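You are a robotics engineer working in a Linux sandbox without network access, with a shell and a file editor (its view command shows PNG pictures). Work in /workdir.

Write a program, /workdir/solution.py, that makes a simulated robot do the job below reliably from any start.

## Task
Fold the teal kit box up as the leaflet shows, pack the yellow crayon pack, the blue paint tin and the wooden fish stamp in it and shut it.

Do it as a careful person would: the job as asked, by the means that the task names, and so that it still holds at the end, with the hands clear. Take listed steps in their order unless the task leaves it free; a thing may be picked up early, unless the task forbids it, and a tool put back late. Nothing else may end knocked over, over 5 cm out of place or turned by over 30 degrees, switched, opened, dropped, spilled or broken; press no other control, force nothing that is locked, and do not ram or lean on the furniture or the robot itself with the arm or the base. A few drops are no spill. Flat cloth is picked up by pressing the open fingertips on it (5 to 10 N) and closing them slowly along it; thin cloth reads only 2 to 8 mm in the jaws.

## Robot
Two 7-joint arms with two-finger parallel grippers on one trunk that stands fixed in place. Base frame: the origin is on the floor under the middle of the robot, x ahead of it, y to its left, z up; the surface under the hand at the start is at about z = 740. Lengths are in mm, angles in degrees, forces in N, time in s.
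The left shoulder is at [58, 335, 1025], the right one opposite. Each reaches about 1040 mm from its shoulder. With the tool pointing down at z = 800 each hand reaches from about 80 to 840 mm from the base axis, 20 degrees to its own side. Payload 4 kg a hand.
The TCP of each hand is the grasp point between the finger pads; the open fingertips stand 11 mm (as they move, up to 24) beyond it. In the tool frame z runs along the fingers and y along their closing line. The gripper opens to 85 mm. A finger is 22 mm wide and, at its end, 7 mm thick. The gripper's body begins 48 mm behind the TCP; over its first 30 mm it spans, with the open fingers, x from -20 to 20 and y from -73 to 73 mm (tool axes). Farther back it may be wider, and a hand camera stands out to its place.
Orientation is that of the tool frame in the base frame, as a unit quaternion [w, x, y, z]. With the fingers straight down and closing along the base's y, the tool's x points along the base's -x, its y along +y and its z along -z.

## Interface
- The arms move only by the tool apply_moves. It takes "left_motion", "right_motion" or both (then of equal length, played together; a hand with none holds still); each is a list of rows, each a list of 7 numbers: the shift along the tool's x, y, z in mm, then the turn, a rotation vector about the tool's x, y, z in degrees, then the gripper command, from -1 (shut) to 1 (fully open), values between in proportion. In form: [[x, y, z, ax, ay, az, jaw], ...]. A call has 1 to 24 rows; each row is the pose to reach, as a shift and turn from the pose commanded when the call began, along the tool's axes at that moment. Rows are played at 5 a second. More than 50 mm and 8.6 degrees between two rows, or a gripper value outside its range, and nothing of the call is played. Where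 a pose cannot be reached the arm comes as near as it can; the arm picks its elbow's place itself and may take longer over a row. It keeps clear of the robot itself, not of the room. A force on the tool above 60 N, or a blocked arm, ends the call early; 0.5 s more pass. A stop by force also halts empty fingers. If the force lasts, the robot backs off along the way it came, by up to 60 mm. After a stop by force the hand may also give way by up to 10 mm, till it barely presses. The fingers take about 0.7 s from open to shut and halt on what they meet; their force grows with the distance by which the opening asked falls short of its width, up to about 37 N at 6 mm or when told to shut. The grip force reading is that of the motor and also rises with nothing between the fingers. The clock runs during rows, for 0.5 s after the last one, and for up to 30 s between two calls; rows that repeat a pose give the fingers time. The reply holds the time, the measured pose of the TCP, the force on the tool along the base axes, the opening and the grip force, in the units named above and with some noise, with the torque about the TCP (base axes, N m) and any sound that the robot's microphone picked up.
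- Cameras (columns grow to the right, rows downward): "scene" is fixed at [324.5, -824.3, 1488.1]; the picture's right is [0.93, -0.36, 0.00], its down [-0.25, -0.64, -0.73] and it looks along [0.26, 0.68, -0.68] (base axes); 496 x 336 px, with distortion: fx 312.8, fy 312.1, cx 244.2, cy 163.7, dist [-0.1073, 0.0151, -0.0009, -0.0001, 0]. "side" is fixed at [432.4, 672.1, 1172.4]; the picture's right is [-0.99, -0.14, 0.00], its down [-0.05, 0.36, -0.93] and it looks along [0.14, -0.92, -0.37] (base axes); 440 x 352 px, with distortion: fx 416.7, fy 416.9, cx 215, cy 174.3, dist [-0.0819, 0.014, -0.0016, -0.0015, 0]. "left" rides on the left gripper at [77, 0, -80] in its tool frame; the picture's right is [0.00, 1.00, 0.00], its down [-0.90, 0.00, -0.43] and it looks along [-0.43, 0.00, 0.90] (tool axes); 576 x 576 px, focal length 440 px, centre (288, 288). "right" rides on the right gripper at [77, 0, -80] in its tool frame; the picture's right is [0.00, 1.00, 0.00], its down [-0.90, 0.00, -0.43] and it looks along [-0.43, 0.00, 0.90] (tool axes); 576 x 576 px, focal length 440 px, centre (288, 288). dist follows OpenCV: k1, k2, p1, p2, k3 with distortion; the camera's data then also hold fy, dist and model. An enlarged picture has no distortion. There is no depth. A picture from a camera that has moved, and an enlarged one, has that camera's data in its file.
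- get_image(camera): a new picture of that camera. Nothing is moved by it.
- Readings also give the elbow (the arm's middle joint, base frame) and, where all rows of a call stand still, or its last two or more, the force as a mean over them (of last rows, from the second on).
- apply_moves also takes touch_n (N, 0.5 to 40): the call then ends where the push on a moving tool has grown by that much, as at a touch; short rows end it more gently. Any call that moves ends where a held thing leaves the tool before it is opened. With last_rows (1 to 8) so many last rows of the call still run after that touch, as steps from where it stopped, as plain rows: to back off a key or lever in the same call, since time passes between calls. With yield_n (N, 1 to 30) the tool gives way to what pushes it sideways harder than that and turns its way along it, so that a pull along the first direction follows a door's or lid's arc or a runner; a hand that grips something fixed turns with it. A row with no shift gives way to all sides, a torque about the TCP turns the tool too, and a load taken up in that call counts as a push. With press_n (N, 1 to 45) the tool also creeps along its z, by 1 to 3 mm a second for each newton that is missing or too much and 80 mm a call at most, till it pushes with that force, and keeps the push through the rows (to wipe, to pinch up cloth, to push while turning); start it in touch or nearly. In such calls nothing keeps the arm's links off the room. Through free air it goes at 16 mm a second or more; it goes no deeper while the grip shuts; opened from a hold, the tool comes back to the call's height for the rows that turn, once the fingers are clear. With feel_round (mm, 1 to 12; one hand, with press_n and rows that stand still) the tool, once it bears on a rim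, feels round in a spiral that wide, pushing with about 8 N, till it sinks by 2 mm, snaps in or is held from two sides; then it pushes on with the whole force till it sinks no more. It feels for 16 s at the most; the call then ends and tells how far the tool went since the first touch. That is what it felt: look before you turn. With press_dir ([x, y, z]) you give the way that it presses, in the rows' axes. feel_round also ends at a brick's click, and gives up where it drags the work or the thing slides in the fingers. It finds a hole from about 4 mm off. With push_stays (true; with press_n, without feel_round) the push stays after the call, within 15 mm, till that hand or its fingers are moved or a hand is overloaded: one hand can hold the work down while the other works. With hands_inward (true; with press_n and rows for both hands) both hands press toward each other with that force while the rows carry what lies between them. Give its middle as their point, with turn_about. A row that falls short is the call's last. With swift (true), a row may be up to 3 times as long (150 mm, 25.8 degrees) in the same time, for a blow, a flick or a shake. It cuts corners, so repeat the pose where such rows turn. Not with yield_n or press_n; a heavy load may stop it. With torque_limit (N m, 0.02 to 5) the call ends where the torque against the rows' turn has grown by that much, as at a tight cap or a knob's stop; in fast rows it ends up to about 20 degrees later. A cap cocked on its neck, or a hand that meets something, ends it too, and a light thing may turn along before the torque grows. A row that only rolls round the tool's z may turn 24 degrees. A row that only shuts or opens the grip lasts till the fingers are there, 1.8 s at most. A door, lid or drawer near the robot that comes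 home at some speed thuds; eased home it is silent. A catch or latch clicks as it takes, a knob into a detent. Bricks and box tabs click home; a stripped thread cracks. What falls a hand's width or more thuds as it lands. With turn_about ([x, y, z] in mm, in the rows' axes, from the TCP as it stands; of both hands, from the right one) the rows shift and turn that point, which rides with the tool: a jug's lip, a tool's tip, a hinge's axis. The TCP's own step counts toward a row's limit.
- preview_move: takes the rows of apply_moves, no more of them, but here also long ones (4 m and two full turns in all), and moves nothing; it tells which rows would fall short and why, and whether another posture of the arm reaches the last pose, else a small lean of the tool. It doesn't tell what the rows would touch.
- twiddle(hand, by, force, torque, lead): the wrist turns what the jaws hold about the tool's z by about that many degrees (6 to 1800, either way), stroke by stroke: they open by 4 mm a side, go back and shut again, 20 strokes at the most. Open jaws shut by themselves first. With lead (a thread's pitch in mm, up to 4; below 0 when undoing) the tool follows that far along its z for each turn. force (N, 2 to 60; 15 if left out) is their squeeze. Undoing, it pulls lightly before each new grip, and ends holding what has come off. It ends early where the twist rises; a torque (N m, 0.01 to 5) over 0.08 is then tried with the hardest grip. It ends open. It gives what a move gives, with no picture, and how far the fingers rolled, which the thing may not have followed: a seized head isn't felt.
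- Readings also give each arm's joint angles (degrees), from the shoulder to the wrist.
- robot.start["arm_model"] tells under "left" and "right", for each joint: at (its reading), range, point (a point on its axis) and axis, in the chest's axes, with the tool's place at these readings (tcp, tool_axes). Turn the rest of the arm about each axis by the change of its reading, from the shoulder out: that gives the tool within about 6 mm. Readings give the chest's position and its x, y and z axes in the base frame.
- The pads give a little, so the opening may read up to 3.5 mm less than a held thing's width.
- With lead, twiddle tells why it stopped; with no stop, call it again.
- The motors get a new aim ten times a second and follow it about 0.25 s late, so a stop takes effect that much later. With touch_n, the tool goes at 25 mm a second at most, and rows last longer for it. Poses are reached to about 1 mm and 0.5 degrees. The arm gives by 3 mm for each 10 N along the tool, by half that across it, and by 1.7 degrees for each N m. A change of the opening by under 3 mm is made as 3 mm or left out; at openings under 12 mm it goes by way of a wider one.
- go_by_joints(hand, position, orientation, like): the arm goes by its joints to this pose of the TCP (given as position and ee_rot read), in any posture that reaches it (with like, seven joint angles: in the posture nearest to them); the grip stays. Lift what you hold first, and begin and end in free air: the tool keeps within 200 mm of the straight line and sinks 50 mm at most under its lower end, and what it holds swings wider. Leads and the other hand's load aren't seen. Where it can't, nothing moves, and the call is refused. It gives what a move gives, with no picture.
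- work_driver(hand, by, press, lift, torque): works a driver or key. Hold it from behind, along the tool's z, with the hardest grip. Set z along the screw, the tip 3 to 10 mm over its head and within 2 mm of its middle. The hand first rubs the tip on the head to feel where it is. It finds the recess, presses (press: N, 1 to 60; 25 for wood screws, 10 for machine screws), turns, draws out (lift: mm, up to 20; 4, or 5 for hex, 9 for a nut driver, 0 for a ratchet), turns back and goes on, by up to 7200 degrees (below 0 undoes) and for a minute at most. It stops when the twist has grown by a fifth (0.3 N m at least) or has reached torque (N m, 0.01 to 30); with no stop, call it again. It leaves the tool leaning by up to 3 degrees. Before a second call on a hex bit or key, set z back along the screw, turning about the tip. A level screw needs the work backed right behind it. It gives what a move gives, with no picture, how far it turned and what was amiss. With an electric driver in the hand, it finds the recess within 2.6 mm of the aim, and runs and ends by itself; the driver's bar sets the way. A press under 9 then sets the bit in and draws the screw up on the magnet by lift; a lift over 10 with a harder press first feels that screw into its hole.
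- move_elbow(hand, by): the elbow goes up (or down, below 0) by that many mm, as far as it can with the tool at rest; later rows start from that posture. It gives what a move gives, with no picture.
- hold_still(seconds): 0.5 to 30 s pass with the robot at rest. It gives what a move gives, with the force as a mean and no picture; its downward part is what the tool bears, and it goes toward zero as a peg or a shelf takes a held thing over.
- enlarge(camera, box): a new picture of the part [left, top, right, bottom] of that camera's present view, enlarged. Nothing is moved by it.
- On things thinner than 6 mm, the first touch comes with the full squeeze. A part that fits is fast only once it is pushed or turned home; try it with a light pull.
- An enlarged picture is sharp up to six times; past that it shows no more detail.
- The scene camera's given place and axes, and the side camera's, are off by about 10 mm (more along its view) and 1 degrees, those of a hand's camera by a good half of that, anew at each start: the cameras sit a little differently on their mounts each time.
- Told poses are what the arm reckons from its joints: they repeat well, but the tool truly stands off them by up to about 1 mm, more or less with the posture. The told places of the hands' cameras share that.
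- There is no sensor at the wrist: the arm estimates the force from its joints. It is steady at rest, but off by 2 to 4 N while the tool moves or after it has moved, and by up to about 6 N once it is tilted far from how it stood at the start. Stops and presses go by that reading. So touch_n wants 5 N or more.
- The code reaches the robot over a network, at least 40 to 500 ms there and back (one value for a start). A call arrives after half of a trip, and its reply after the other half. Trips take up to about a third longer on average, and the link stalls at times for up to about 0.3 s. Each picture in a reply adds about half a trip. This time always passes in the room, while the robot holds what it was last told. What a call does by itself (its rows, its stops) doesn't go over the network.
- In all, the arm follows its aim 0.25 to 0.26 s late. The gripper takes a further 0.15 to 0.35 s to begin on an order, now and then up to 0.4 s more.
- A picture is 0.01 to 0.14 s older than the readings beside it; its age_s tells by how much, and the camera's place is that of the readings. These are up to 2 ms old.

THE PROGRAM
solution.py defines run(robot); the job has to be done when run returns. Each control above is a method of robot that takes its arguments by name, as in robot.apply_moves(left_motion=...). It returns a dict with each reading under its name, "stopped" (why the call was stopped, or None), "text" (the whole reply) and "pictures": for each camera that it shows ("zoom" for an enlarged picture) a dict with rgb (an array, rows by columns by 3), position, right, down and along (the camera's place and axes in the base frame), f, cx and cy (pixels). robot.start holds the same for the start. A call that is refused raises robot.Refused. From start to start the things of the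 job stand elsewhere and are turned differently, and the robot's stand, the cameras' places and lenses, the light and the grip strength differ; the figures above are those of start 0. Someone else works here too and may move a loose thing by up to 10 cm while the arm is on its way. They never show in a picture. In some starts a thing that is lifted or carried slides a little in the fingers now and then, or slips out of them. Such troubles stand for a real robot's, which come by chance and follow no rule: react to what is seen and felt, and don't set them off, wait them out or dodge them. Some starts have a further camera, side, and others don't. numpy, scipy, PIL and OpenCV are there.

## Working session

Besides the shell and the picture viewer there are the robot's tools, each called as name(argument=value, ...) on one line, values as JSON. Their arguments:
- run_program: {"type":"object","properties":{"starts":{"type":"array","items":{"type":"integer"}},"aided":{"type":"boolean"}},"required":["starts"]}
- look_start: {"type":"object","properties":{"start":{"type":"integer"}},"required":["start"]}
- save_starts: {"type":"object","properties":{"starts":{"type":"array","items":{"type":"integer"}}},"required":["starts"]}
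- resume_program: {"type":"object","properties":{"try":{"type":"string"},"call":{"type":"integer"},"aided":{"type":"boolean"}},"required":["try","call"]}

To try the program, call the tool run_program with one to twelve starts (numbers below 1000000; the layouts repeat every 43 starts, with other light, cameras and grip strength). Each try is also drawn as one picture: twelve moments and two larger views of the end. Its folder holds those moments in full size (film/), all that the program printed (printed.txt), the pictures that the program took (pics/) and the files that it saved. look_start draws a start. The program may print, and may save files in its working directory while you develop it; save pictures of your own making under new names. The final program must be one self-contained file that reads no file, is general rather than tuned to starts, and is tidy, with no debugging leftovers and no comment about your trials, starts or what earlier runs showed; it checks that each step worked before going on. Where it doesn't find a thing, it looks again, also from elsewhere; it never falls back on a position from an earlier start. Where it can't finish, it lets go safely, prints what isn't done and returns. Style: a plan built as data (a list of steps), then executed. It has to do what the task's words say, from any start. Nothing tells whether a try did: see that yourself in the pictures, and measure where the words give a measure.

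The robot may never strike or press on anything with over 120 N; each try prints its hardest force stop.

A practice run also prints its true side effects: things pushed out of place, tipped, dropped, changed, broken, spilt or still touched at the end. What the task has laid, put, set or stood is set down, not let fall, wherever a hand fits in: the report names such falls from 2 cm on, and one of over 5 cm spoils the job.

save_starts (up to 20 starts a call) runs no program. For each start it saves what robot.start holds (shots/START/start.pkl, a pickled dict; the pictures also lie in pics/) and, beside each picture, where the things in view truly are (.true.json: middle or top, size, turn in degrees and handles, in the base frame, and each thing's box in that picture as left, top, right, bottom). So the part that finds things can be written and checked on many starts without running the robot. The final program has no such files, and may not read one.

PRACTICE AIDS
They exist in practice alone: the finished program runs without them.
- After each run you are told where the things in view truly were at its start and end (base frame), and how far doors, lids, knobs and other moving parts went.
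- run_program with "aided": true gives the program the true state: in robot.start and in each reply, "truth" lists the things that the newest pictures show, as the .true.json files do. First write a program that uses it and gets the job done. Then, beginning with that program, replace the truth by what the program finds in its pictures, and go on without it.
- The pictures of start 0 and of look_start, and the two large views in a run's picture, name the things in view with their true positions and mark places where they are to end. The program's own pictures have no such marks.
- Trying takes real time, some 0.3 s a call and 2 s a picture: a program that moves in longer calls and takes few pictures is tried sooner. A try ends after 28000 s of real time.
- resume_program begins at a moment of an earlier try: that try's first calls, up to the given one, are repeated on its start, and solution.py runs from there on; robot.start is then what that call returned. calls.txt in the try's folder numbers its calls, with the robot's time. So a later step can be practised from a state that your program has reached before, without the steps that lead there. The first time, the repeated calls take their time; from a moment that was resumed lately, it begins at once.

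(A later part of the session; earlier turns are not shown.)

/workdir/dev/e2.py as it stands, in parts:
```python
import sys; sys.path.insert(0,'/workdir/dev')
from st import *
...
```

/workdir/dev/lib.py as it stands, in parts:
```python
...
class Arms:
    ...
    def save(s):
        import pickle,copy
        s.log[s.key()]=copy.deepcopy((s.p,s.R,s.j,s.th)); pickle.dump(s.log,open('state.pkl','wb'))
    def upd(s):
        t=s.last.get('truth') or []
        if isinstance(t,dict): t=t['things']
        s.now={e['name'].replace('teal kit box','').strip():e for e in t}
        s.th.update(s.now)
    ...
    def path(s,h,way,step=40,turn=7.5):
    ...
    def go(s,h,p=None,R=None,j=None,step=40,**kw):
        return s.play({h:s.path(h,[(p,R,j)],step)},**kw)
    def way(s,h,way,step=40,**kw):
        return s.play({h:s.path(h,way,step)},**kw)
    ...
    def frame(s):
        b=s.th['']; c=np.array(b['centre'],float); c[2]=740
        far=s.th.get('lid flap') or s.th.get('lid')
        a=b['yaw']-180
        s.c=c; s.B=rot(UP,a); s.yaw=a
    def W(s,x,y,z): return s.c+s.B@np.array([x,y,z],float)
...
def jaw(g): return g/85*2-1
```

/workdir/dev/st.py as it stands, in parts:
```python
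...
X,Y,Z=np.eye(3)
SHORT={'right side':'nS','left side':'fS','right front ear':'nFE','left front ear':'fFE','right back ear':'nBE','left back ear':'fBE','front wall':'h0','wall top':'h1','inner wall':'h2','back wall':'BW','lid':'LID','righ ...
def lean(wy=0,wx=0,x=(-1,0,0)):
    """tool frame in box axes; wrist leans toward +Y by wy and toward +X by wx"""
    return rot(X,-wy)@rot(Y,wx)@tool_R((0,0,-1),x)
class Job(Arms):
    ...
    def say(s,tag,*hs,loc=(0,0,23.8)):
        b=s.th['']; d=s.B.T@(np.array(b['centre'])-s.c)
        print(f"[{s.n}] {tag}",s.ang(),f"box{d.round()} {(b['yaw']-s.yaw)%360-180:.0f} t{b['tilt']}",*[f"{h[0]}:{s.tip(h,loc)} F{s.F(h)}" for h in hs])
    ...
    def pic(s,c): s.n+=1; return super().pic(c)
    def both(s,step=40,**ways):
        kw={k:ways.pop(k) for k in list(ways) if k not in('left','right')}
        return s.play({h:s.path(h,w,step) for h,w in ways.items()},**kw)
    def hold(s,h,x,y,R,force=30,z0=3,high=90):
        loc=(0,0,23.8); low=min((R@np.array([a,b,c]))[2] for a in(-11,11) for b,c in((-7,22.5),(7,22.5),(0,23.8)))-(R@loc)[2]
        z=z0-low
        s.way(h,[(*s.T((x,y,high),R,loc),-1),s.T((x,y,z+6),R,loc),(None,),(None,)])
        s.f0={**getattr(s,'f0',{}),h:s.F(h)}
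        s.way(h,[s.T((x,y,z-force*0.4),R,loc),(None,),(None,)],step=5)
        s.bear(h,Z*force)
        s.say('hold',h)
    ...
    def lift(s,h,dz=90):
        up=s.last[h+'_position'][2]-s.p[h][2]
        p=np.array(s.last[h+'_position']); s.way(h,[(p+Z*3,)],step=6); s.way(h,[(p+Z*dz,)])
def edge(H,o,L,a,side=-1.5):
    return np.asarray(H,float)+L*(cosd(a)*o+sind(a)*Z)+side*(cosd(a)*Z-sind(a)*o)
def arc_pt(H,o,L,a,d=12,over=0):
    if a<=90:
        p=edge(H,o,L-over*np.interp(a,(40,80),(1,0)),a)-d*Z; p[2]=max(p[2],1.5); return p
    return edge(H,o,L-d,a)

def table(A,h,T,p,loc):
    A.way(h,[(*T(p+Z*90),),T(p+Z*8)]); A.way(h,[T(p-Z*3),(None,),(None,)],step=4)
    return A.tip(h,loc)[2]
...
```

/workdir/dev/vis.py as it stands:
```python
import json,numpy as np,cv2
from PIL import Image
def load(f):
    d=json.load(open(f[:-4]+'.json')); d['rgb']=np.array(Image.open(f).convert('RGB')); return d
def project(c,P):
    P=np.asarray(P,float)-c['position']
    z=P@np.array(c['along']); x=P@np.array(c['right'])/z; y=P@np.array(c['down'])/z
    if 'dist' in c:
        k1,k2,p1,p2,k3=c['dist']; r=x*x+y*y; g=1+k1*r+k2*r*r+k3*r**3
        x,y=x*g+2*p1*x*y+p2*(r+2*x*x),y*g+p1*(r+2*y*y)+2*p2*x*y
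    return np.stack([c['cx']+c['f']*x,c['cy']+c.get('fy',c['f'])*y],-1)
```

resume_program(try="038_start11", call=218, aided=true)

```text
start 11: the program ran to its end; ended at 679 s after 9 calls; force stops 0; side effects: none; picture: runs/039_start11/film.png
truly, at the start (base frame, mm): teal kit box middle [579.0, -87.0, 741.0], turned -179.0 degrees; yellow crayon pack middle [670.0, 222.0, 757.0], turned -84.0 degrees; teal kit box inside top [579.0, -88.0, 743.0], turned -179.0 degrees; blue paint tin middle [585.0, 213.0, 757.0], turned -84.0 degrees; wooden fish stamp middle [503.0, 204.0, 758.0], turned -84.0 degrees; teal kit box right side middle [461.0, -88.0, 741.0], turned to 0.0 degrees (shut 90.0, open 0.0); teal kit box right back ear middle [463.0, -211.0, 741.0], turned to 0.0 degrees (shut 90.0, open 0.0); goods board middle [585.0, 213.0, 744.0], turned -84.0 degrees; teal kit box back wall middle [581.0, -210.0, 741.0], turned to -0.0 degrees (shut 90.0, open 0.0); teal kit box right front ear middle [460.0, 35.0, 741.0], turned to -0.0 degrees (shut 90.0, open 0.0); teal kit box inner wall middle [577.0, 96.0, 741.0], turned to -0.0 degrees (shut 90.0, open 0.0); teal kit box right lid wing middle [474.0, -333.0, 741.0], turned to 0.0 degrees (shut 90.0, open 0.0); teal kit box wall top middle [577.0, 67.0, 741.0], turned to -0.0 degrees (shut 90.0, open 0.0); teal kit box front wall middle [578.0, 37.0, 741.0], turned to -0.0 degrees (shut 90.0, open 0.0); teal kit box lid middle [582.0, -328.0, 741.0], turned to 0.0 degrees (shut 90.0, open 0.0); teal kit box left side middle [697.0, -85.0, 741.0], turned to 0.0 degrees (shut 90.0, open 0.0)
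truly, at the end (base frame, mm): teal kit box middle [584.0, -84.0, 741.0], turned -179.0 degrees; yellow crayon pack middle [670.0, 222.0, 757.0], turned -84.0 degrees; blue paint tin middle [585.0, 213.0, 757.0], turned -84.0 degrees; wooden fish stamp middle [503.0, 204.0, 758.0], turned -84.0 degrees; teal kit box wall top middle [582.0, 9.0, 794.0], turned to 94.1 degrees (shut 90.0, open 0.0); teal kit box lid flap middle [582.0, 1.0, 784.0], turned to 89.9 degrees (shut 90.0, open 0.0); teal kit box front wall middle [582.0, 12.0, 768.0], turned to 89.5 degrees (shut 90.0, open 0.0); goods board middle [585.0, 213.0, 744.0], turned -84.0 degrees; teal kit box right front ear middle [520.0, 8.0, 768.0], turned to 89.6 degrees (shut 90.0, open 0.0); teal kit box lid middle [584.0, -92.0, 800.0], turned to 89.0 degrees (shut 90.0, open 0.0); teal kit box left lid wing middle [671.0, -85.0, 780.0], turned to 88.7 degrees (shut 90.0, open 0.0); teal kit box right lid wing middle [496.0, -89.0, 780.0], turned to 88.3 degrees (shut 90.0, open 0.0); teal kit box left side middle [676.0, -82.0, 768.0], turned to 89.9 degrees (shut 90.0, open 0.0); teal kit box right side middle [492.0, -86.0, 768.0], turned to 89.8 degrees (shut 90.0, open 0.0); teal kit box back wall middle [586.0, -182.0, 768.0], turned to 87.3 degrees (shut 90.0, open 0.0); teal kit box right back ear middle [524.0, -179.0, 768.0], turned to 89.5 degrees (shut 90.0, open 0.0)
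truly, parts that move: teal kit box right side turns from 90 (shut) to 0 (open) degrees: 0 at the start, 0 to 89.9 on the way, 89.8 at the end; teal kit box right back ear turns from 90 (shut) to 0 (open) degrees: 0 at the start, 0 to 93 on the way, 89.5 at the end; teal kit box back wall turns from 90 (shut) to 0 (open) degrees: -0 at the start, -0 to 90.5 on the way, 87.3 at the end; teal kit box right front ear turns from 90 (shut) to 0 (open) degrees: -0 at the start, -0 to 89.6 on the way, 89.6 at the end; teal kit box inner wall turns from 90 (shut) to 0 (open) degrees: -0 at the start, -0 to 85.1 on the way, 85.1 at the end; teal kit box right lid wing turns from 90 (shut) to 0 (open) degrees: 0 at the start, 0 to 88.4 on the way, 88.3 at the end; teal kit box wall top turns from 90 (shut) to 0 (open) degrees: -0 at the start, -0 to 94.2 on the way, 94.1 at the end; teal kit box front wall turns from 90 (shut) to 0 (open) degrees: -0 at the start, -0 to 89.5 on the way, 89.5 at the end
restored /workdir/runs/038_start11/state.pkl
[1] press fS=90 fBE=90 nBE=93 nS=90 nW=88 BW=90 LID=92 FL=90 fW=89 box[0. 0. 1.] 0 t0 r:[-0.1 35.5 51.7] F[-1.9 -5.3 13.7]
[1] wait fS=90 fBE=90 nBE=93 nS=90 nW=88 BW=90 LID=92 FL=89 fW=89 box[ 1. -0.  1.] 0 t0
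[1] wait fS=90 fBE=90 nBE=93 nS=90 nW=88 BW=90 LID=92 FL=89 fW=89 box[1. 1. 1.] 0 t0
[1] wait fS=90 fBE=90 nBE=93 nS=90 nW=88 BW=90 LID=92 FL=89 fW=89 box[1. 1. 1.] 0 t0
[1] wait fS=90 fBE=90 nBE=93 nS=90 nW=88 BW=90 LID=92 FL=89 fW=89 box[2. 1. 1.] 0 t0
[2] off fS=90 fBE=90 nBE=91 nS=90 nW=88 BW=88 LID=92 FL=88 fW=89 box[1. 1. 1.] 0 t0
[3] off fS=90 fBE=90 nBE=90 nS=90 nW=88 BW=87 LID=89 FL=90 fW=89 box[1. 1. 1.] 0 t0
[3] wait fS=90 fBE=90 nBE=90 nS=90 nW=88 BW=87 LID=89 FL=90 fW=89 box[1. 1. 1.] 0 t0
[3] wait fS=90 fBE=90 nBE=90 nS=90 nW=88 BW=87 LID=89 FL=90 fW=89 box[1. 1. 1.] 0 t0
```

```bash
cd /workdir; cat > solution.py <<'EOF'
import sys; sys.path.insert(0,'/workdir/dev')
from st import *
def run(robot):
    A=Job(robot); A.frame(); h='right'; g='left'
    for k in ('right front ear','left front ear','wall top','front wall','inner wall','right side','left side','right back ear','left back ear'): del SHORT[k]
    A.way('left',[(None,None,jaw(30)),(None,),(None,)]); A.go('left',A.p['left']+Z*110); A.lift('right',110); A.go('right',A.W(0,-300,200),A.B@lean()); A.pic('scene')
    H=np.array((87,-245,1.5)); o=X; L=45.5; R=lean(); loc=(11,0,23.8); over=9
    A.frame(); A.hold(g,-10,-225,lean(35),27,high=130)
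    T=lambda p:A.T(p,R,loc)
    e=edge(H,o,L,0); A.j[h]=-1
    z=table(A,h,T,e+o*6,loc); e0=e+Z*(z-0.3); p0=A.p[g].copy()
    A.both(step=3,**{h:[T(e0+o*6),T(e0),T(e0-o*over),(None,),(None,)],g:[(None,),(None,),(None,),(p0+A.B@o*5,)]})
    A.way(h,[T(edge(H,o,L-over,a)) for a in np.linspace(0,50,13)[1:]]+[(None,),(None,)]); A.say('lifted',h,loc=loc)
    A.both(step=4,**{h:[T(edge(H,o,L+8,50)),T(e+o*6+Z*30),T(e+o*6+Z*2)],g:[(p0,)]}); A.say('rel')
    a=12
    for top,w in((110,0),(110,0),(110,5),(110,10),(110,20),(110,30),(110,60),(130,0),(130,10),(130,30)):
        A.way(h,[T(arc_pt(H,o,L,a,over=6)) for a in np.linspace(a,top,12)]+[(None,)])
        t0=A.last['t']
        for k in range(math.ceil(w/30)): A.last=A.r.hold_still(seconds=min(w,30)); A.upd()
        A.say(f'top {top} wait {w}'); a=35
        A.way(h,[T(arc_pt(H,o,L,a)+o*6) for a in np.linspace(top,a,8)]+[(None,)]*5); A.say('   rel')
    for k in range(2): A.last=A.r.hold_still(seconds=30); A.upd(); A.say('wait')
EOF
```

```text
(no output)
```

resume_program(try="031_start11", call=108, aided=true)

```text
start 11: the program ran to its end; ended at 599 s after 47 calls; force stops 0; side effects: kitbox lid is still touched; picture: runs/040_start11/film.png
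truly, at the start (base frame, mm): teal kit box middle [579.0, -87.0, 741.0], turned -179.0 degrees; yellow crayon pack middle [670.0, 222.0, 757.0], turned -84.0 degrees; teal kit box inside top [579.0, -88.0, 743.0], turned -179.0 degrees; blue paint tin middle [585.0, 213.0, 757.0], turned -84.0 degrees; wooden fish stamp middle [503.0, 204.0, 758.0], turned -84.0 degrees; teal kit box right side middle [461.0, -88.0, 741.0], turned to 0.0 degrees (shut 90.0, open 0.0); teal kit box right back ear middle [463.0, -211.0, 741.0], turned to 0.0 degrees (shut 90.0, open 0.0); goods board middle [585.0, 213.0, 744.0], turned -84.0 degrees; teal kit box back wall middle [581.0, -210.0, 741.0], turned to -0.0 degrees (shut 90.0, open 0.0); teal kit box right front ear middle [460.0, 35.0, 741.0], turned to -0.0 degrees (shut 90.0, open 0.0); teal kit box inner wall middle [577.0, 96.0, 741.0], turned to -0.0 degrees (shut 90.0, open 0.0); teal kit box right lid wing middle [474.0, -333.0, 741.0], turned to 0.0 degrees (shut 90.0, open 0.0); teal kit box wall top middle [577.0, 67.0, 741.0], turned to -0.0 degrees (shut 90.0, open 0.0); teal kit box front wall middle [578.0, 37.0, 741.0], turned to -0.0 degrees (shut 90.0, open 0.0); teal kit box lid middle [582.0, -328.0, 741.0], turned to 0.0 degrees (shut 90.0, open 0.0); teal kit box left side middle [697.0, -85.0, 741.0], turned to 0.0 degrees (shut 90.0, open 0.0)
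truly, at the end (base frame, mm): teal kit box middle [581.0, -90.0, 742.0], turned -180.0 degrees; yellow crayon pack middle [670.0, 222.0, 757.0], turned -84.0 degrees; teal kit box inside top [582.0, -92.0, 743.0], turned -180.0 degrees; blue paint tin middle [585.0, 213.0, 757.0], turned -84.0 degrees; wooden fish stamp middle [503.0, 204.0, 758.0], turned -84.0 degrees; teal kit box lid middle [582.0, -332.0, 741.0], turned to 0.1 degrees (shut 90.0, open 0.0); teal kit box left lid wing middle [676.0, -335.0, 761.0], turned to 71.6 degrees (shut 90.0, open 0.0); teal kit box back wall middle [582.0, -214.0, 741.0], turned to -0.1 degrees (shut 90.0, open 0.0); teal kit box right lid wing middle [474.0, -335.0, 742.0], turned to 0.3 degrees (shut 90.0, open 0.0); teal kit box right back ear middle [518.0, -194.0, 768.0], turned to 70.2 degrees (shut 90.0, open 0.0); teal kit box left back ear middle [646.0, -193.0, 768.0], turned to 70.3 degrees (shut 90.0, open 0.0); teal kit box lid flap middle [582.0, -445.0, 741.0], turned to 0.1 degrees (shut 90.0, open 0.0); teal kit box leaflet middle [890.0, -172.0, 873.0], turned -93.0 degrees; teal kit box right side middle [490.0, -90.0, 768.0], turned to 89.8 degrees (shut 90.0, open 0.0); teal kit box left side middle [673.0, -90.0, 768.0], turned to 89.9 degrees (shut 90.0, open 0.0); large blue pan middle [697.0, -582.0, 748.0], turned -88.0 degrees
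truly, parts that move: teal kit box right side turns from 90 (shut) to 0 (open) degrees: 0 at the start, 0 to 90 on the way, 89.8 at the end; teal kit box right back ear turns from 90 (shut) to 0 (open) degrees: 0 at the start, 0 to 70.5 on the way, 70.2 at the end; teal kit box back wall turns from 90 (shut) to 0 (open) degrees: -0 at the start, -0.1 to 0.2 on the way, -0.1 at the end; teal kit box right front ear turns from 90 (shut) to 0 (open) degrees: -0 at the start, -0 to -0 on the way, -0 at the end; teal kit box inner wall turns from 90 (shut) to 0 (open) degrees: -0 at the start, -0 to 97.5 on the way, 97.5 at the end; teal kit box right lid wing turns from 90 (shut) to 0 (open) degrees: 0 at the start, 0 to 0.3 on the way, 0.3 at the end; teal kit box wall top turns from 90 (shut) to 0 (open) degrees: -0 at the start, -0 to 81.6 on the way, 81.6 at the end; teal kit box front wall turns from 90 (shut) to 0 (open) degrees: -0 at the start, -0 to 89.5 on the way, 89.5 at the end
restored /workdir/runs/031_start11/state.pkl
[12] hold  box[-0. -1.  2.] 0 t0 l:[  -8.6 -226.6    5.1] F[ 0.7  1.8 24.6]
[16] lifted fW=6 box[ 1. -2.  2.] 0 t0 r:[ 111.2 -245.7   28.1] F[ 1.5 -0.5 -1.5]
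[17] rel fW=6 box[ 1. -2.  2.] 0 t0
[18] top 110 wait 0 fW=99 box[-0. -2.  2.] -1 t0
[19]    rel fW=50 box[-0. -2.  2.] -1 t0
[20] top 110 wait 0 fW=102 box[-0. -2.  2.] -1 t0
[21]    rel fW=53 box[-0. -2.  2.] -1 t0
[22] top 110 wait 5 fW=102 box[-0. -2.  2.] -1 t0
[23]    rel fW=59 box[-0. -2.  2.] -1 t0
[24] top 110 wait 10 fW=101 box[-0. -2.  2.] -1 t0
[25]    rel fW=59 box[-0. -2.  2.] -1 t0
[26] top 110 wait 20 fW=102 box[-0. -2.  2.] -1 t0
[27]    rel fW=59 box[-0. -2.  2.] -1 t0
[28] top 110 wait 30 fW=102 box[-0. -2.  2.] -1 t0
[29]    rel fW=60 box[-0. -2.  2.] -1 t0
[30] top 110 wait 60 fW=101 box[-0. -2.  2.] -1 t0
[31]    rel fW=60 box[-0. -2.  2.] -1 t0
[32] top 130 wait 0 fW=120 box[-0. -2.  2.] -1 t0
[33]    rel fW=64 box[-0. -2.  2.] -1 t0
[34] top 130 wait 10 fW=120 box[-0. -2.  2.] -1 t0
[35]    rel fW=71 box[-0. -2.  2.] -1 t0
[36] top 130 wait 30 fW=121 box[-0. -2.  2.] -1 t0
[37]    rel fW=72 box[-0. -2.  2.] -1 t0
[37] wait fW=72 box[-0. -2.  2.] -1 t0
[37] wait fW=72 box[-0. -2.  2.] -1 t0
```

```bash
cd /workdir; cat > solution.py <<'EOF'
import sys; sys.path.insert(0,'/workdir/dev')
from st import *
def run(robot):
    A=Job(robot); A.frame(); h='right'
    for k in ('right front ear','left front ear','wall top','front wall','inner wall','right side','left side','right back ear','left back ear'): del SHORT[k]
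    p=A.p[h].copy()
    for dz,w in((0,0),(0,5),(-5,1),(0,10),(0,20),(0,30),(-5,30),(0,30)):
        A.way(h,[(p+Z*dz,),(None,)],step=4); A.say('press',h)
        if w: A.last=A.r.hold_still(seconds=w); A.upd()
        A.way(h,[(p+Z*22,),(None,),(None,),(None,)],step=3); A.say(f'  off {dz} {w} t={A.last["t"]}',h)
    A.way(h,[(A.p[h]+Z*200-A.B@Y*250,)],step=20); A.say('off')
EOF
```

```text
(no output)
```

resume_program(try="038_start11", call=218, aided=true)

```text
start 11: the program ran to its end; ended at 683 s after 24 calls; force stops 0; side effects: none; picture: runs/041_start11/film.png
truly, at the start (base frame, mm): teal kit box middle [579.0, -87.0, 741.0], turned -179.0 degrees; yellow crayon pack middle [670.0, 222.0, 757.0], turned -84.0 degrees; teal kit box inside top [579.0, -88.0, 743.0], turned -179.0 degrees; blue paint tin middle [585.0, 213.0, 757.0], turned -84.0 degrees; wooden fish stamp middle [503.0, 204.0, 758.0], turned -84.0 degrees; teal kit box right side middle [461.0, -88.0, 741.0], turned to 0.0 degrees (shut 90.0, open 0.0); teal kit box right back ear middle [463.0, -211.0, 741.0], turned to 0.0 degrees (shut 90.0, open 0.0); goods board middle [585.0, 213.0, 744.0], turned -84.0 degrees; teal kit box back wall middle [581.0, -210.0, 741.0], turned to -0.0 degrees (shut 90.0, open 0.0); teal kit box right front ear middle [460.0, 35.0, 741.0], turned to -0.0 degrees (shut 90.0, open 0.0); teal kit box inner wall middle [577.0, 96.0, 741.0], turned to -0.0 degrees (shut 90.0, open 0.0); teal kit box right lid wing middle [474.0, -333.0, 741.0], turned to 0.0 degrees (shut 90.0, open 0.0); teal kit box wall top middle [577.0, 67.0, 741.0], turned to -0.0 degrees (shut 90.0, open 0.0); teal kit box front wall middle [578.0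, 37.0, 741.0], turned to -0.0 degrees (shut 90.0, open 0.0); teal kit box lid middle [582.0, -328.0, 741.0], turned to 0.0 degrees (shut 90.0, open 0.0); teal kit box left side middle [697.0, -85.0, 741.0], turned to 0.0 degrees (shut 90.0, open 0.0)
truly, at the end (base frame, mm): teal kit box middle [584.0, -86.0, 741.0], turned -179.0 degrees; yellow crayon pack middle [670.0, 222.0, 757.0], turned -84.0 degrees; blue paint tin middle [585.0, 213.0, 757.0], turned -84.0 degrees; teal kit box wall top middle [582.0, 8.0, 794.0], turned to 94.0 degrees (shut 90.0, open 0.0); teal kit box front wall middle [582.0, 11.0, 768.0], turned to 89.5 degrees (shut 90.0, open 0.0); teal kit box lid flap middle [582.0, -1.0, 775.0], turned to 88.1 degrees (shut 90.0, open 0.0); teal kit box inner wall middle [582.0, 4.0, 768.0], turned to 85.2 degrees (shut 90.0, open 0.0); goods board middle [585.0, 213.0, 744.0], turned -84.0 degrees; teal kit box right front ear middle [520.0, 6.0, 768.0], turned to 89.6 degrees (shut 90.0, open 0.0); teal kit box lid middle [584.0, -93.0, 796.0], turned to 91.5 degrees (shut 90.0, open 0.0); teal kit box left lid wing middle [672.0, -87.0, 775.0], turned to 88.6 degrees (shut 90.0, open 0.0); teal kit box right lid wing middle [497.0, -91.0, 775.0], turned to 88.2 degrees (shut 90.0, open 0.0); teal kit box left side middle [676.0, -84.0, 768.0], turned to 89.9 degrees (shut 90.0, open 0.0); teal kit box right side middle [493.0, -88.0, 768.0], turned to 89.8 degrees (shut 90.0, open 0.0); teal kit box back wall middle [586.0, -183.0, 768.0], turned to 87.5 degrees (shut 90.0, open 0.0); teal kit box right back ear middle [524.0, -181.0, 768.0], turned to 89.5 degrees (shut 90.0, open 0.0)
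truly, parts that move: teal kit box right side turns from 90 (shut) to 0 (open) degrees: 0 at the start, 0 to 89.9 on the way, 89.8 at the end; teal kit box right back ear turns from 90 (shut) to 0 (open) degrees: 0 at the start, 0 to 92.9 on the way, 89.5 at the end; teal kit box back wall turns from 90 (shut) to 0 (open) degrees: -0 at the start, -0 to 90.5 on the way, 87.5 at the end; teal kit box right front ear turns from 90 (shut) to 0 (open) degrees: -0 at the start, -0 to 89.6 on the way, 89.6 at the end; teal kit box inner wall turns from 90 (shut) to 0 (open) degrees: -0 at the start, -0 to 85.2 on the way, 85.2 at the end; teal kit box right lid wing turns from 90 (shut) to 0 (open) degrees: 0 at the start, 0 to 88.4 on the way, 88.2 at the end; teal kit box wall top turns from 90 (shut) to 0 (open) degrees: -0 at the start, -0 to 94.2 on the way, 94 at the end; teal kit box front wall turns from 90 (shut) to 0 (open) degrees: -0 at the start, -0 to 89.5 on the way, 89.5 at the end
restored /workdir/runs/038_start11/state.pkl
[1] press nW=88 BW=90 LID=92 FL=90 fW=89 box[0. 0. 1.] 0 t0 r:[-0.2 35.5 52.1] F[ 0.3 -3.6  6. ]
[2]   off 0 0 t=510.4 nW=88 BW=87 LID=87 FL=91 fW=89 box[0. 0. 1.] 0 t0 r:[-0.3 36.  70. ] F[ 1.1 -0.5  0.2]
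[3] press nW=88 BW=88 LID=94 FL=90 fW=89 box[0. 0. 1.] 0 t0 r:[-0.8 35.8 51.8] F[-0.6  1.7  7. ]
[4]   off 0 5 t=521.4 nW=88 BW=87 LID=89 FL=90 fW=89 box[0. 0. 1.] 0 t0 r:[-0.8 36.1 70.1] F[ 1.4  0.3 -2.7]
[5] press nW=88 BW=90 LID=92 FL=92 fW=89 box[0. 0. 1.] 0 t0 r:[-0.7 37.3 51.5] F[-2.7  0.  14.1]
[6]   off -5 1 t=528.7 nW=88 BW=87 LID=90 FL=90 fW=89 box[0. 0. 1.] 0 t0 r:[-1.  36.2 69.5] F[ 0.1 -0.6 -1.4]
[7] press nW=88 BW=88 LID=94 FL=90 fW=89 box[0. 0. 1.] 0 t0 r:[-0.3 36.2 52. ] F[ 0.3 -0.8  5.3]
[8]   off 0 10 t=544.6 nW=88 BW=87 LID=90 FL=89 fW=89 box[0. 0. 1.] 0 t0 r:[-1.  35.7 70.1] F[ 0.1 -0.9 -0.9]
[9] press nW=88 BW=88 LID=94 FL=90 fW=89 box[0. 0. 1.] 0 t0 r:[-0.5 36.  51.8] F[-0.2 -1.7  6.5]
[10]   off 0 20 t=570.5 nW=88 BW=88 LID=91 FL=89 fW=89 box[ 1. -0.  1.] 0 t0 r:[-0.9 35.7 70.1] F[ 2.   0.2 -1.6]
[11] press nW=88 BW=88 LID=94 FL=89 fW=89 box[ 1. -0.  1.] 0 t0 r:[-0.2 36.  52. ] F[ 1.3 -2.4  8.1]
[12]   off 0 30 t=606.4 nW=88 BW=88 LID=91 FL=88 fW=89 box[ 1. -1.  1.] 0 t0 r:[-0.6 36.1 70.1] F[ 0.6 -0.8 -1.7]
[13] press nW=88 BW=90 LID=92 FL=91 fW=89 box[ 1. -1.  1.] 0 t0 r:[-0.4 37.5 51.5] F[-2.1 -0.1 13.6]
[14]   off -5 30 t=642.8 nW=88 BW=88 LID=92 FL=88 fW=89 box[ 1. -1.  1.] 0 t0 r:[-0.6 36.  69.7] F[ 2.  -0.3 -2.3]
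[15] press nW=88 BW=88 LID=94 FL=88 fW=89 box[ 1. -1.  1.] 0 t0 r:[-0.2 35.9 51.8] F[0.6 0.3 3.8]
[16]   off 0 30 t=678.8 nW=88 BW=88 LID=92 FL=88 fW=89 box[ 1. -1.  1.] 0 t0 r:[-0.6 35.6 70.1] F[ 0.9 -0.9 -2.4]
[17] off nW=88 BW=88 LID=92 FL=88 fW=89 box[ 1. -1.  1.] 0 t0
```

```bash
cd /workdir; cat dev/summ.py; cat dev/top.py; python3 - <<'EOF'
import json,glob,numpy as np
for s in range(43):
    th={}
    for f in glob.glob(f'shots/{s}/pics/*.true.json'):
        t=json.load(open(f)); t=t['things'] if isinstance(t,dict) else t
        for e in t: th[e['name']]=e
    b=th['teal kit box']; g=th['goods board']; l=th.get('teal kit box leaflet')
    pans=[np.array(v['centre'][:2]) for k,v in th.items() if 'kit box' not in k and k not in('goods board','yellow crayon pack','blue paint tin','wooden fish stamp') and 'centre' in v]
    a=np.radians(g['yaw']); lo=g['centre'][1]-abs(65*np.sin(a))-abs(125*np.cos(a))
    print(s,b['centre'][:2],round((b['yaw'])%360-180),'board',g['centre'][:2],round(g['yaw']+90),'lo',round(lo),'leaf',l and l['centre'][:2],'near',min(pans,key=lambda p:np.hypot(*(p-[520,b['centre'][1]-350]))) if pans else None, 'side' if glob.glob(f'shots/{s}/pics/*side.png') else '')
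EOF
```

```text
import json,pickle,glob,os
names=set()
for s in range(43):
    if not os.path.exists(f'shots/{s}'): continue
    th={}
    for f in glob.glob(f'shots/{s}/pics/*.true.json'):
        for t in json.load(open(f))['things']: th[t['name']]=t
    st=pickle.load(open(f'shots/{s}/start.pkl','rb'))
    b=th['teal kit box']; g=th.get('blue paint tin',{})
    print(s,b['centre'][:2],b['yaw'],'| tin',g.get('centre'),g.get('yaw'),'|', len(st['pictures']), [round(v) for v in st['left_position']],[round(v) for v in st['right_position']])
    new=set(th)-names
    if s>0:
        for n in new: print('    ',th[n])
    names|=set(th)
print(names)
import sys,glob; sys.path.insert(0,'dev')
from vis import *
S=0.42
xs=np.arange(1100,250,-1/S); ys=np.arange(550,-850,-1/S)
P=np.stack(np.broadcast_arrays(xs[:,None],ys[None,:],741.),-1)
tiles=[]
for s in map(int,sys.argv[1:]):
    out=np.zeros(P.shape,np.uint8)
    for c in ('scene','left','right'):
        cam=load(f'shots/{s}/pics/000_{c}.png'); uv=project(cam,P).astype(np.float32)
        h,w=cam['rgb'].shape[:2]
        ok=(uv[...,0]>0)&(uv[...,0]<w)&(uv[...,1]>0)&(uv[...,1]<h)
        if c!='scene': ok&=~((uv[...,1]>385)&(abs(uv[...,0]-292)>145))
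        im=cv2.remap(cam['rgb'],uv[...,0],uv[...,1],cv2.INTER_LINEAR)
        out[ok]=im[ok]
    for x in range(300,1100,100): cv2.line(out,(0,int((1100-x)*S)),(8,int((1100-x)*S)),(255,255,0)); cv2.putText(out,str(x),(10,int((1100-x)*S)+4),0,0.3,(255,255,0))
    cv2.line(out,(int(550*S),0),(int(550*S),20),(255,255,0))
    cv2.putText(out,str(s),(50,20),0,0.6,(255,0,0),2); tiles.append(out)
while len(tiles)%3: tiles.append(tiles[0]*0)
Image.fromarray(np.vstack([np.hstack(tiles[i:i+3]) for i in range(0,len(tiles),3)])).save('dev/m.png')
0 [666.0, -200.0] -12 board [632.0, 120.0] -6 lo 42 leaf None near None side
1 [589.0, -253.0] 14 board [621.0, 70.0] -3 lo -1 leaf None near None side
2 [601.0, -99.0] -4 board [610.0, 240.0] 2 lo 171 leaf None near None side
3 [655.0, -176.0] 7 board [559.0, 177.0] 9 lo 93 leaf None near None side
4 [514.0, -53.0] -12 board [522.0, 261.0] -9 lo 177 leaf None near None side
5 [561.0, -47.0] -8 board [520.0, 258.0] 4 lo 184 leaf None near None side
6 [652.0, -202.0] -18 board [608.0, 120.0] 16 lo 23 leaf None near None side
7 [625.0, -147.0] -3 board [621.0, 161.0] -1 lo 94 leaf None near None side
8 [614.0, -76.0] -8 board [575.0, 258.0] 24 lo 148 leaf None near None side
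9 [503.0, -133.0] -4 board [518.0, 175.0] -3 lo 104 leaf None near None side
10 [631.0, -148.0] -6 board [620.0, 172.0] -7 lo 92 leaf None near None side
11 [579.0, -87.0] 1 board [585.0, 213.0] 6 lo 135 leaf None near None side
12 [511.0, -103.0] -3 board [504.0, 230.0] -2 lo 161 leaf None near None side
13 [559.0, -250.0] 13 board [540.0, 65.0] 17 lo -34 leaf None near None sideTraceback (most recent call last):
  File "<stdin>", line 7, in <module>
KeyError: 'goods board'
```

```bash
cd /workdir; python3 - <<'EOF'
import json,glob,numpy as np
for s in range(14,43):
    th={}
    for f in glob.glob(f'shots/{s}/pics/*.true.json'):
        t=json.load(open(f)); t=t['things'] if isinstance(t,dict) else t
        for e in t: th[e['name']]=e
    b=th['teal kit box']; g=th.get('goods board') or th.get('blue paint tin')
    if not g: print(s,b['centre'][:2]); continue
    a=np.radians(g['yaw']); lo=g['centre'][1]-abs(65*np.sin(a))-abs(125*np.cos(a))
    print(s,b['centre'][:2],round((b['yaw'])%360-180),g['centre'][:2],round(g['yaw']+90),'lo',round(lo), 'S' if glob.glob(f'shots/{s}/pics/*side.png') else '')
EOF
python3 dev/top.py 0 1 13 6 14 20 27 33 41; cat shots/0/pics/000_scene.json; python3 -c "
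import json; t=json.load(open('/workdir/shots/0/pics/000_left.true.json'))
for e in t['things']: print(e)" | cut -c1-330 | head -8
```

```text
14 [548.0, -165.0] -6 [561.0, 165.0] -4 lo 91 S
15 [583.0, -42.0] 6 [682.0, 273.0] 14 lo 180 S
16 [613.0, -187.0] 9 [527.0, 183.0] -8 lo 101 S
17 [530.0, -95.0] 12 [526.0, 225.0] 4 lo 151 S
18 [636.0, -200.0] 1 [578.0, 103.0] 11 lo 15 S
19 [487.0, -127.0] 0 [538.0, 173.0] 2 lo 104 S
20 [644.0, -91.0] 0 [644.0, 226.0] 0 lo 161 S
21 [617.0, -91.0] -5 [608.0, 242.0] 1 lo 175 S
22 [602.0, -109.0] -32 [596.0, 217.0] 8 lo 135 S
23 [552.0, -100.0] -7 [534.0, 201.0] -3 lo 130 S
24 [643.0, -196.0] 15 [634.0, 124.0] 2 lo 55 S
25 [529.0, -185.0] -12 [571.0, 178.0] 4 lo 104 S
26 [570.0, -91.0] 4 [536.0, 208.0] -8 lo 126 S
27 [536.0, -148.0] -16 [527.0, 196.0] -30 lo 77 S
28 [536.0, -150.0] 5 [628.0, 191.0] -1 lo 124 S
29 [551.0, -184.0] 1 [546.0, 112.0] 13 lo 21 S
30 [555.0, -52.0] -9 [555.0, 258.0] 0 lo 193 S
31 [583.0, -92.0] 12 [567.0, 223.0] 5 lo 147 S
32 [584.0, -42.0] -2 [509.0, 257.0] -1 lo 190 S
33 [521.0, -269.0] -19 [532.0, 64.0] -1 lo -3 S
34 [560.0, -131.0] -4 [556.0, 179.0] 5 lo 103 S
35 [572.0, -186.0] 1 [626.0, 129.0] 1 lo 62 S
36 [588.0, -91.0] 1 [693.0, 239.0] 2 lo 170 S
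37 [645.0, -107.0] -6 [677.0, 270.0] 7 lo 190 S
38 [492.0, -101.0] 16 [514.0, 231.0] -8 lo 149 S
39 [630.0, -89.0] -8 [606.0, 223.0] 13 lo 132 S
40 [524.0, -39.0] 5 [562.0, 267.0] 1 lo 200 S
41 [566.0, -88.0] 1 [561.0, 221.0] 5 lo 145 S
42 [536.0, -144.0] 7 [581.0, 184.0] 3 lo 113 S
{"position": [324.5, -824.3, 1488.1], "right": [0.9328, -0.3605, 0.0], "down": [-0.2461, -0.6367, -0.7308], "along": [0.2634, 0.6817, -0.6826], "f": 312.8, "cx": 244.2, "cy": 163.7, "fy": 312.1, "dist": [-0.1073, 0.0151, -0.0009, -0.0001, 0], "model": "radial", "age_s": 0.068}{'name': 'teal kit box', 'centre': [666.0, -200.0, 741.0], 'size': [183.0, 193.0, 3.0], 'yaw': 168.0, 'tilt': 0, 'foot_top_z': [740.0, 743.0]}
{'name': 'yellow crayon pack', 'centre': [717.0, 111.0, 757.0], 'size': [95.0, 48.0, 18.0], 'yaw': -96.0, 'tilt': 0, 'foot_top_z': [748.0, 766.0], 'box': [124, 365, 220, 419]}
{'name': 'teal kit box inside', 'top': [666.0, -202.0, 743.0], 'size': [156.0, 156.0], 'yaw': 168.0}
{'name': 'blue paint tin', 'centre': [632.0, 120.0, 757.0], 'size': [100.0, 52.0, 19.0], 'yaw': -96.0, 'tilt': 0, 'foot_top_z': [748.0, 767.0], 'box': [116, 293, 225, 355]}
{'name': 'wooden fish stamp', 'centre': [550.0, 129.0, 758.0], 'size': [60.0, 44.0, 20.0], 'yaw': -96.0, 'tilt': 0, 'foot_top_z': [748.0, 768.0], 'box': [133, 215, 206, 274]}
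{'name': 'teal kit box right back ear', 'centre': [525.0, -296.0, 741.0], 'handles': [[525.0, -319.0, 741.0]], 'moves': 'turns', 'axis': [-0.98, 0.21, 0.0], 'pivot': [531.0, -267.0, 741.0], 'now': 0.0, 'shut_open': [90.0, 0.0]}
{'name': 'teal kit box right side', 'centre': [551.0, -176.0, 741.0], 'moves': 'turns', 'axis': [0.21, 0.98, 0.0], 'pivot': [577.0, -181.0, 741.0], 'now': 0.0, 'shut_open': [90.0, 0.0]}
{'name': 'teal kit box right lid wing', 'centre': [510.0, -417.0, 741.0], 'handles': [[492.0, -426.0, 741.0]], 'moves': 'turns', 'axis': [0.21, 0.98, 0.0], 'pivot': [531.0, -418.0, 741.0], 'now': 0.0, 'shut_open': [90.0, 0.0]}
```

View /workdir/dev/m.png

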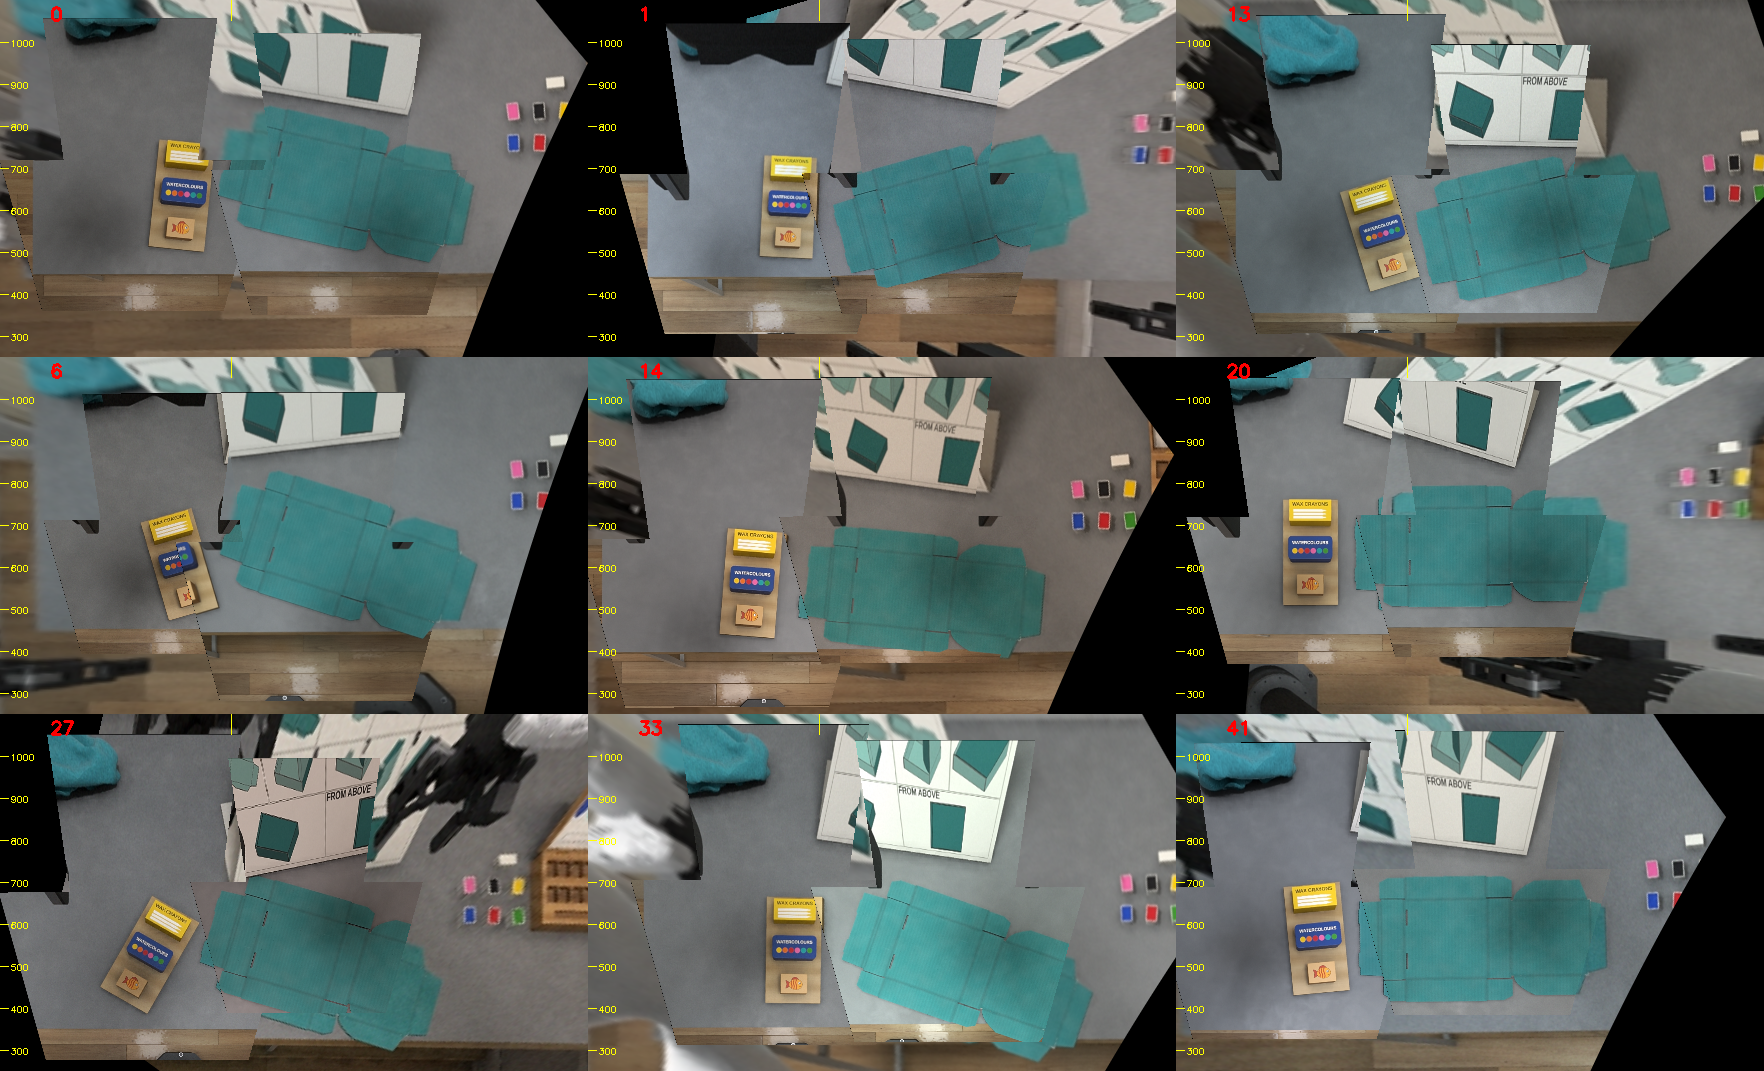

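```bash
cd /workdir; python3 - <<'EOF'
import json,glob,numpy as np,pickle,sys
sys.path.insert(0,'dev')
from vis import *
from collections import Counter
C=Counter(); fs=[]; zs=set(); sizes=set()
for s in range(43):
    st=pickle.load(open(f'shots/{s}/start.pkl','rb'))
    for k,p in st['pictures'].items():
        C[(k,p.get('model'),p['rgb'].shape,'dist' in p)]+=1
        if k in('left','right'): fs.append(p['f'])
    for f in glob.glob(f'shots/{s}/pics/*.true.json'):
        for e in json.load(open(f))['things']:
            if e['name'] in('teal kit box','yellow crayon pack','blue paint tin','wooden fish stamp','goods board'): sizes.add((e['name'],tuple(e['size']),tuple(e['foot_top_z'])))
print(C,min(fs),max(fs)); print(sizes); print({k:type(v).__name__ for k,v in st.items()}); print({k:type(v).__name__ for k,v in st['pictures']['left'].items()})
tiles=[]
for s in (0,1,6,13,14,20,27,33,8,22,37,41):
    c=load(f'shots/{s}/pics/000_left.png'); t=[e for e in json.load(open(f'shots/{s}/pics/000_left.true.json'))['things'] if e['name']=='wooden fish stamp']
    if not t: continue
    u,v=project(c,t[0]['centre']).astype(int); im=np.pad(c['rgb'],((200,200),(200,200),(0,0)))[v+200-60:v+200+190,u+200-90:u+200+90]
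    tiles.append(cv2.resize(im,None,fx=1.7,fy=1.7,interpolation=cv2.INTER_CUBIC))
while len(tiles)%6: tiles.append(tiles[0]*0)
Image.fromarray(np.vstack([np.hstack(tiles[i:i+6]) for i in range(0,len(tiles),6)])).save('dev/m.png')
EOF
grep -h -i "heard" runs/031_start11/printed.txt | head -3; head -c 600 runs/031_start11/calls.txt
```

```text
Counter({('scene', 'radial', (336, 496, 3), True): 43, ('right', None, (576, 576, 3), False): 43, ('left', None, (576, 576, 3), False): 43, ('side', 'radial', (352, 440, 3), True): 43}) 440.4 440.4
{('blue paint tin', (100.0, 52.0, 19.0), (748.0, 767.0)), ('yellow crayon pack', (95.0, 48.0, 18.0), (748.0, 766.0)), ('wooden fish stamp', (60.0, 44.0, 20.0), (748.0, 768.0)), ('goods board', (130.0, 250.0, 8.0), (740.0, 748.0)), ('teal kit box', (183.0, 193.0, 3.0), (740.0, 743.0))}
{'stopped': 'NoneType', 'text': 'str', 't': 'float', 'left_position': 'list', 'left_ee_rot': 'list', 'left_force': 'list', 'left_wrist_torque': 'list', 'left_finger_gap': 'float', 'left_finger_force': 'float', 'left_joint angles': 'list', 'left_elbow': 'list', 'right_position': 'list', 'right_ee_rot': 'list', 'right_force': 'list', 'right_wrist_torque': 'list', 'right_finger_gap': 'float', 'right_finger_force': 'float', 'right_joint angles': 'list', 'right_elbow': 'list', 'chest position': 'list', 'chest axes': 'list', 'pictures': 'dict', 'arm_model': 'dict'}
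{'position': 'ndarray', 'right': 'ndarray', 'down': 'ndarray', 'along': 'ndarray', 'f': 'float', 'cx': 'float', 'cy': 'float', 'age_s': 'float', 'rgb': 'ndarray'}
  TEXT ['heard: click, click']
1 3.5 s apply_moves
2 5.6 s apply_moves
3 7.2 s apply_moves
4 8.5 s apply_moves
5 10.1 s apply_moves
6 13.9 s apply_moves
7 15.7 s apply_moves
8 18.3 s apply_moves
9 21.9 s apply_moves
10 26.7 s apply_moves
11 31.8 s apply_moves
12 35.1 s apply_moves
13 41.0 s apply_moves
14 42.8 s apply_moves
15 44.2 s apply_moves
16 45.9 s apply_moves
17 47.9 s apply_moves
18 49.5 s apply_moves
19 51.1 s apply_moves
20 52.5 s apply_moves
21 55.7 s apply_moves
22 57.5 s apply_moves
23 60.1 s apply_moves
24 63.7 s apply_moves
25 69.0 s apply_moves
26 74.2 s apply_moves
27 76.6 s apply_moves
28 81.7 s apply_mov
```

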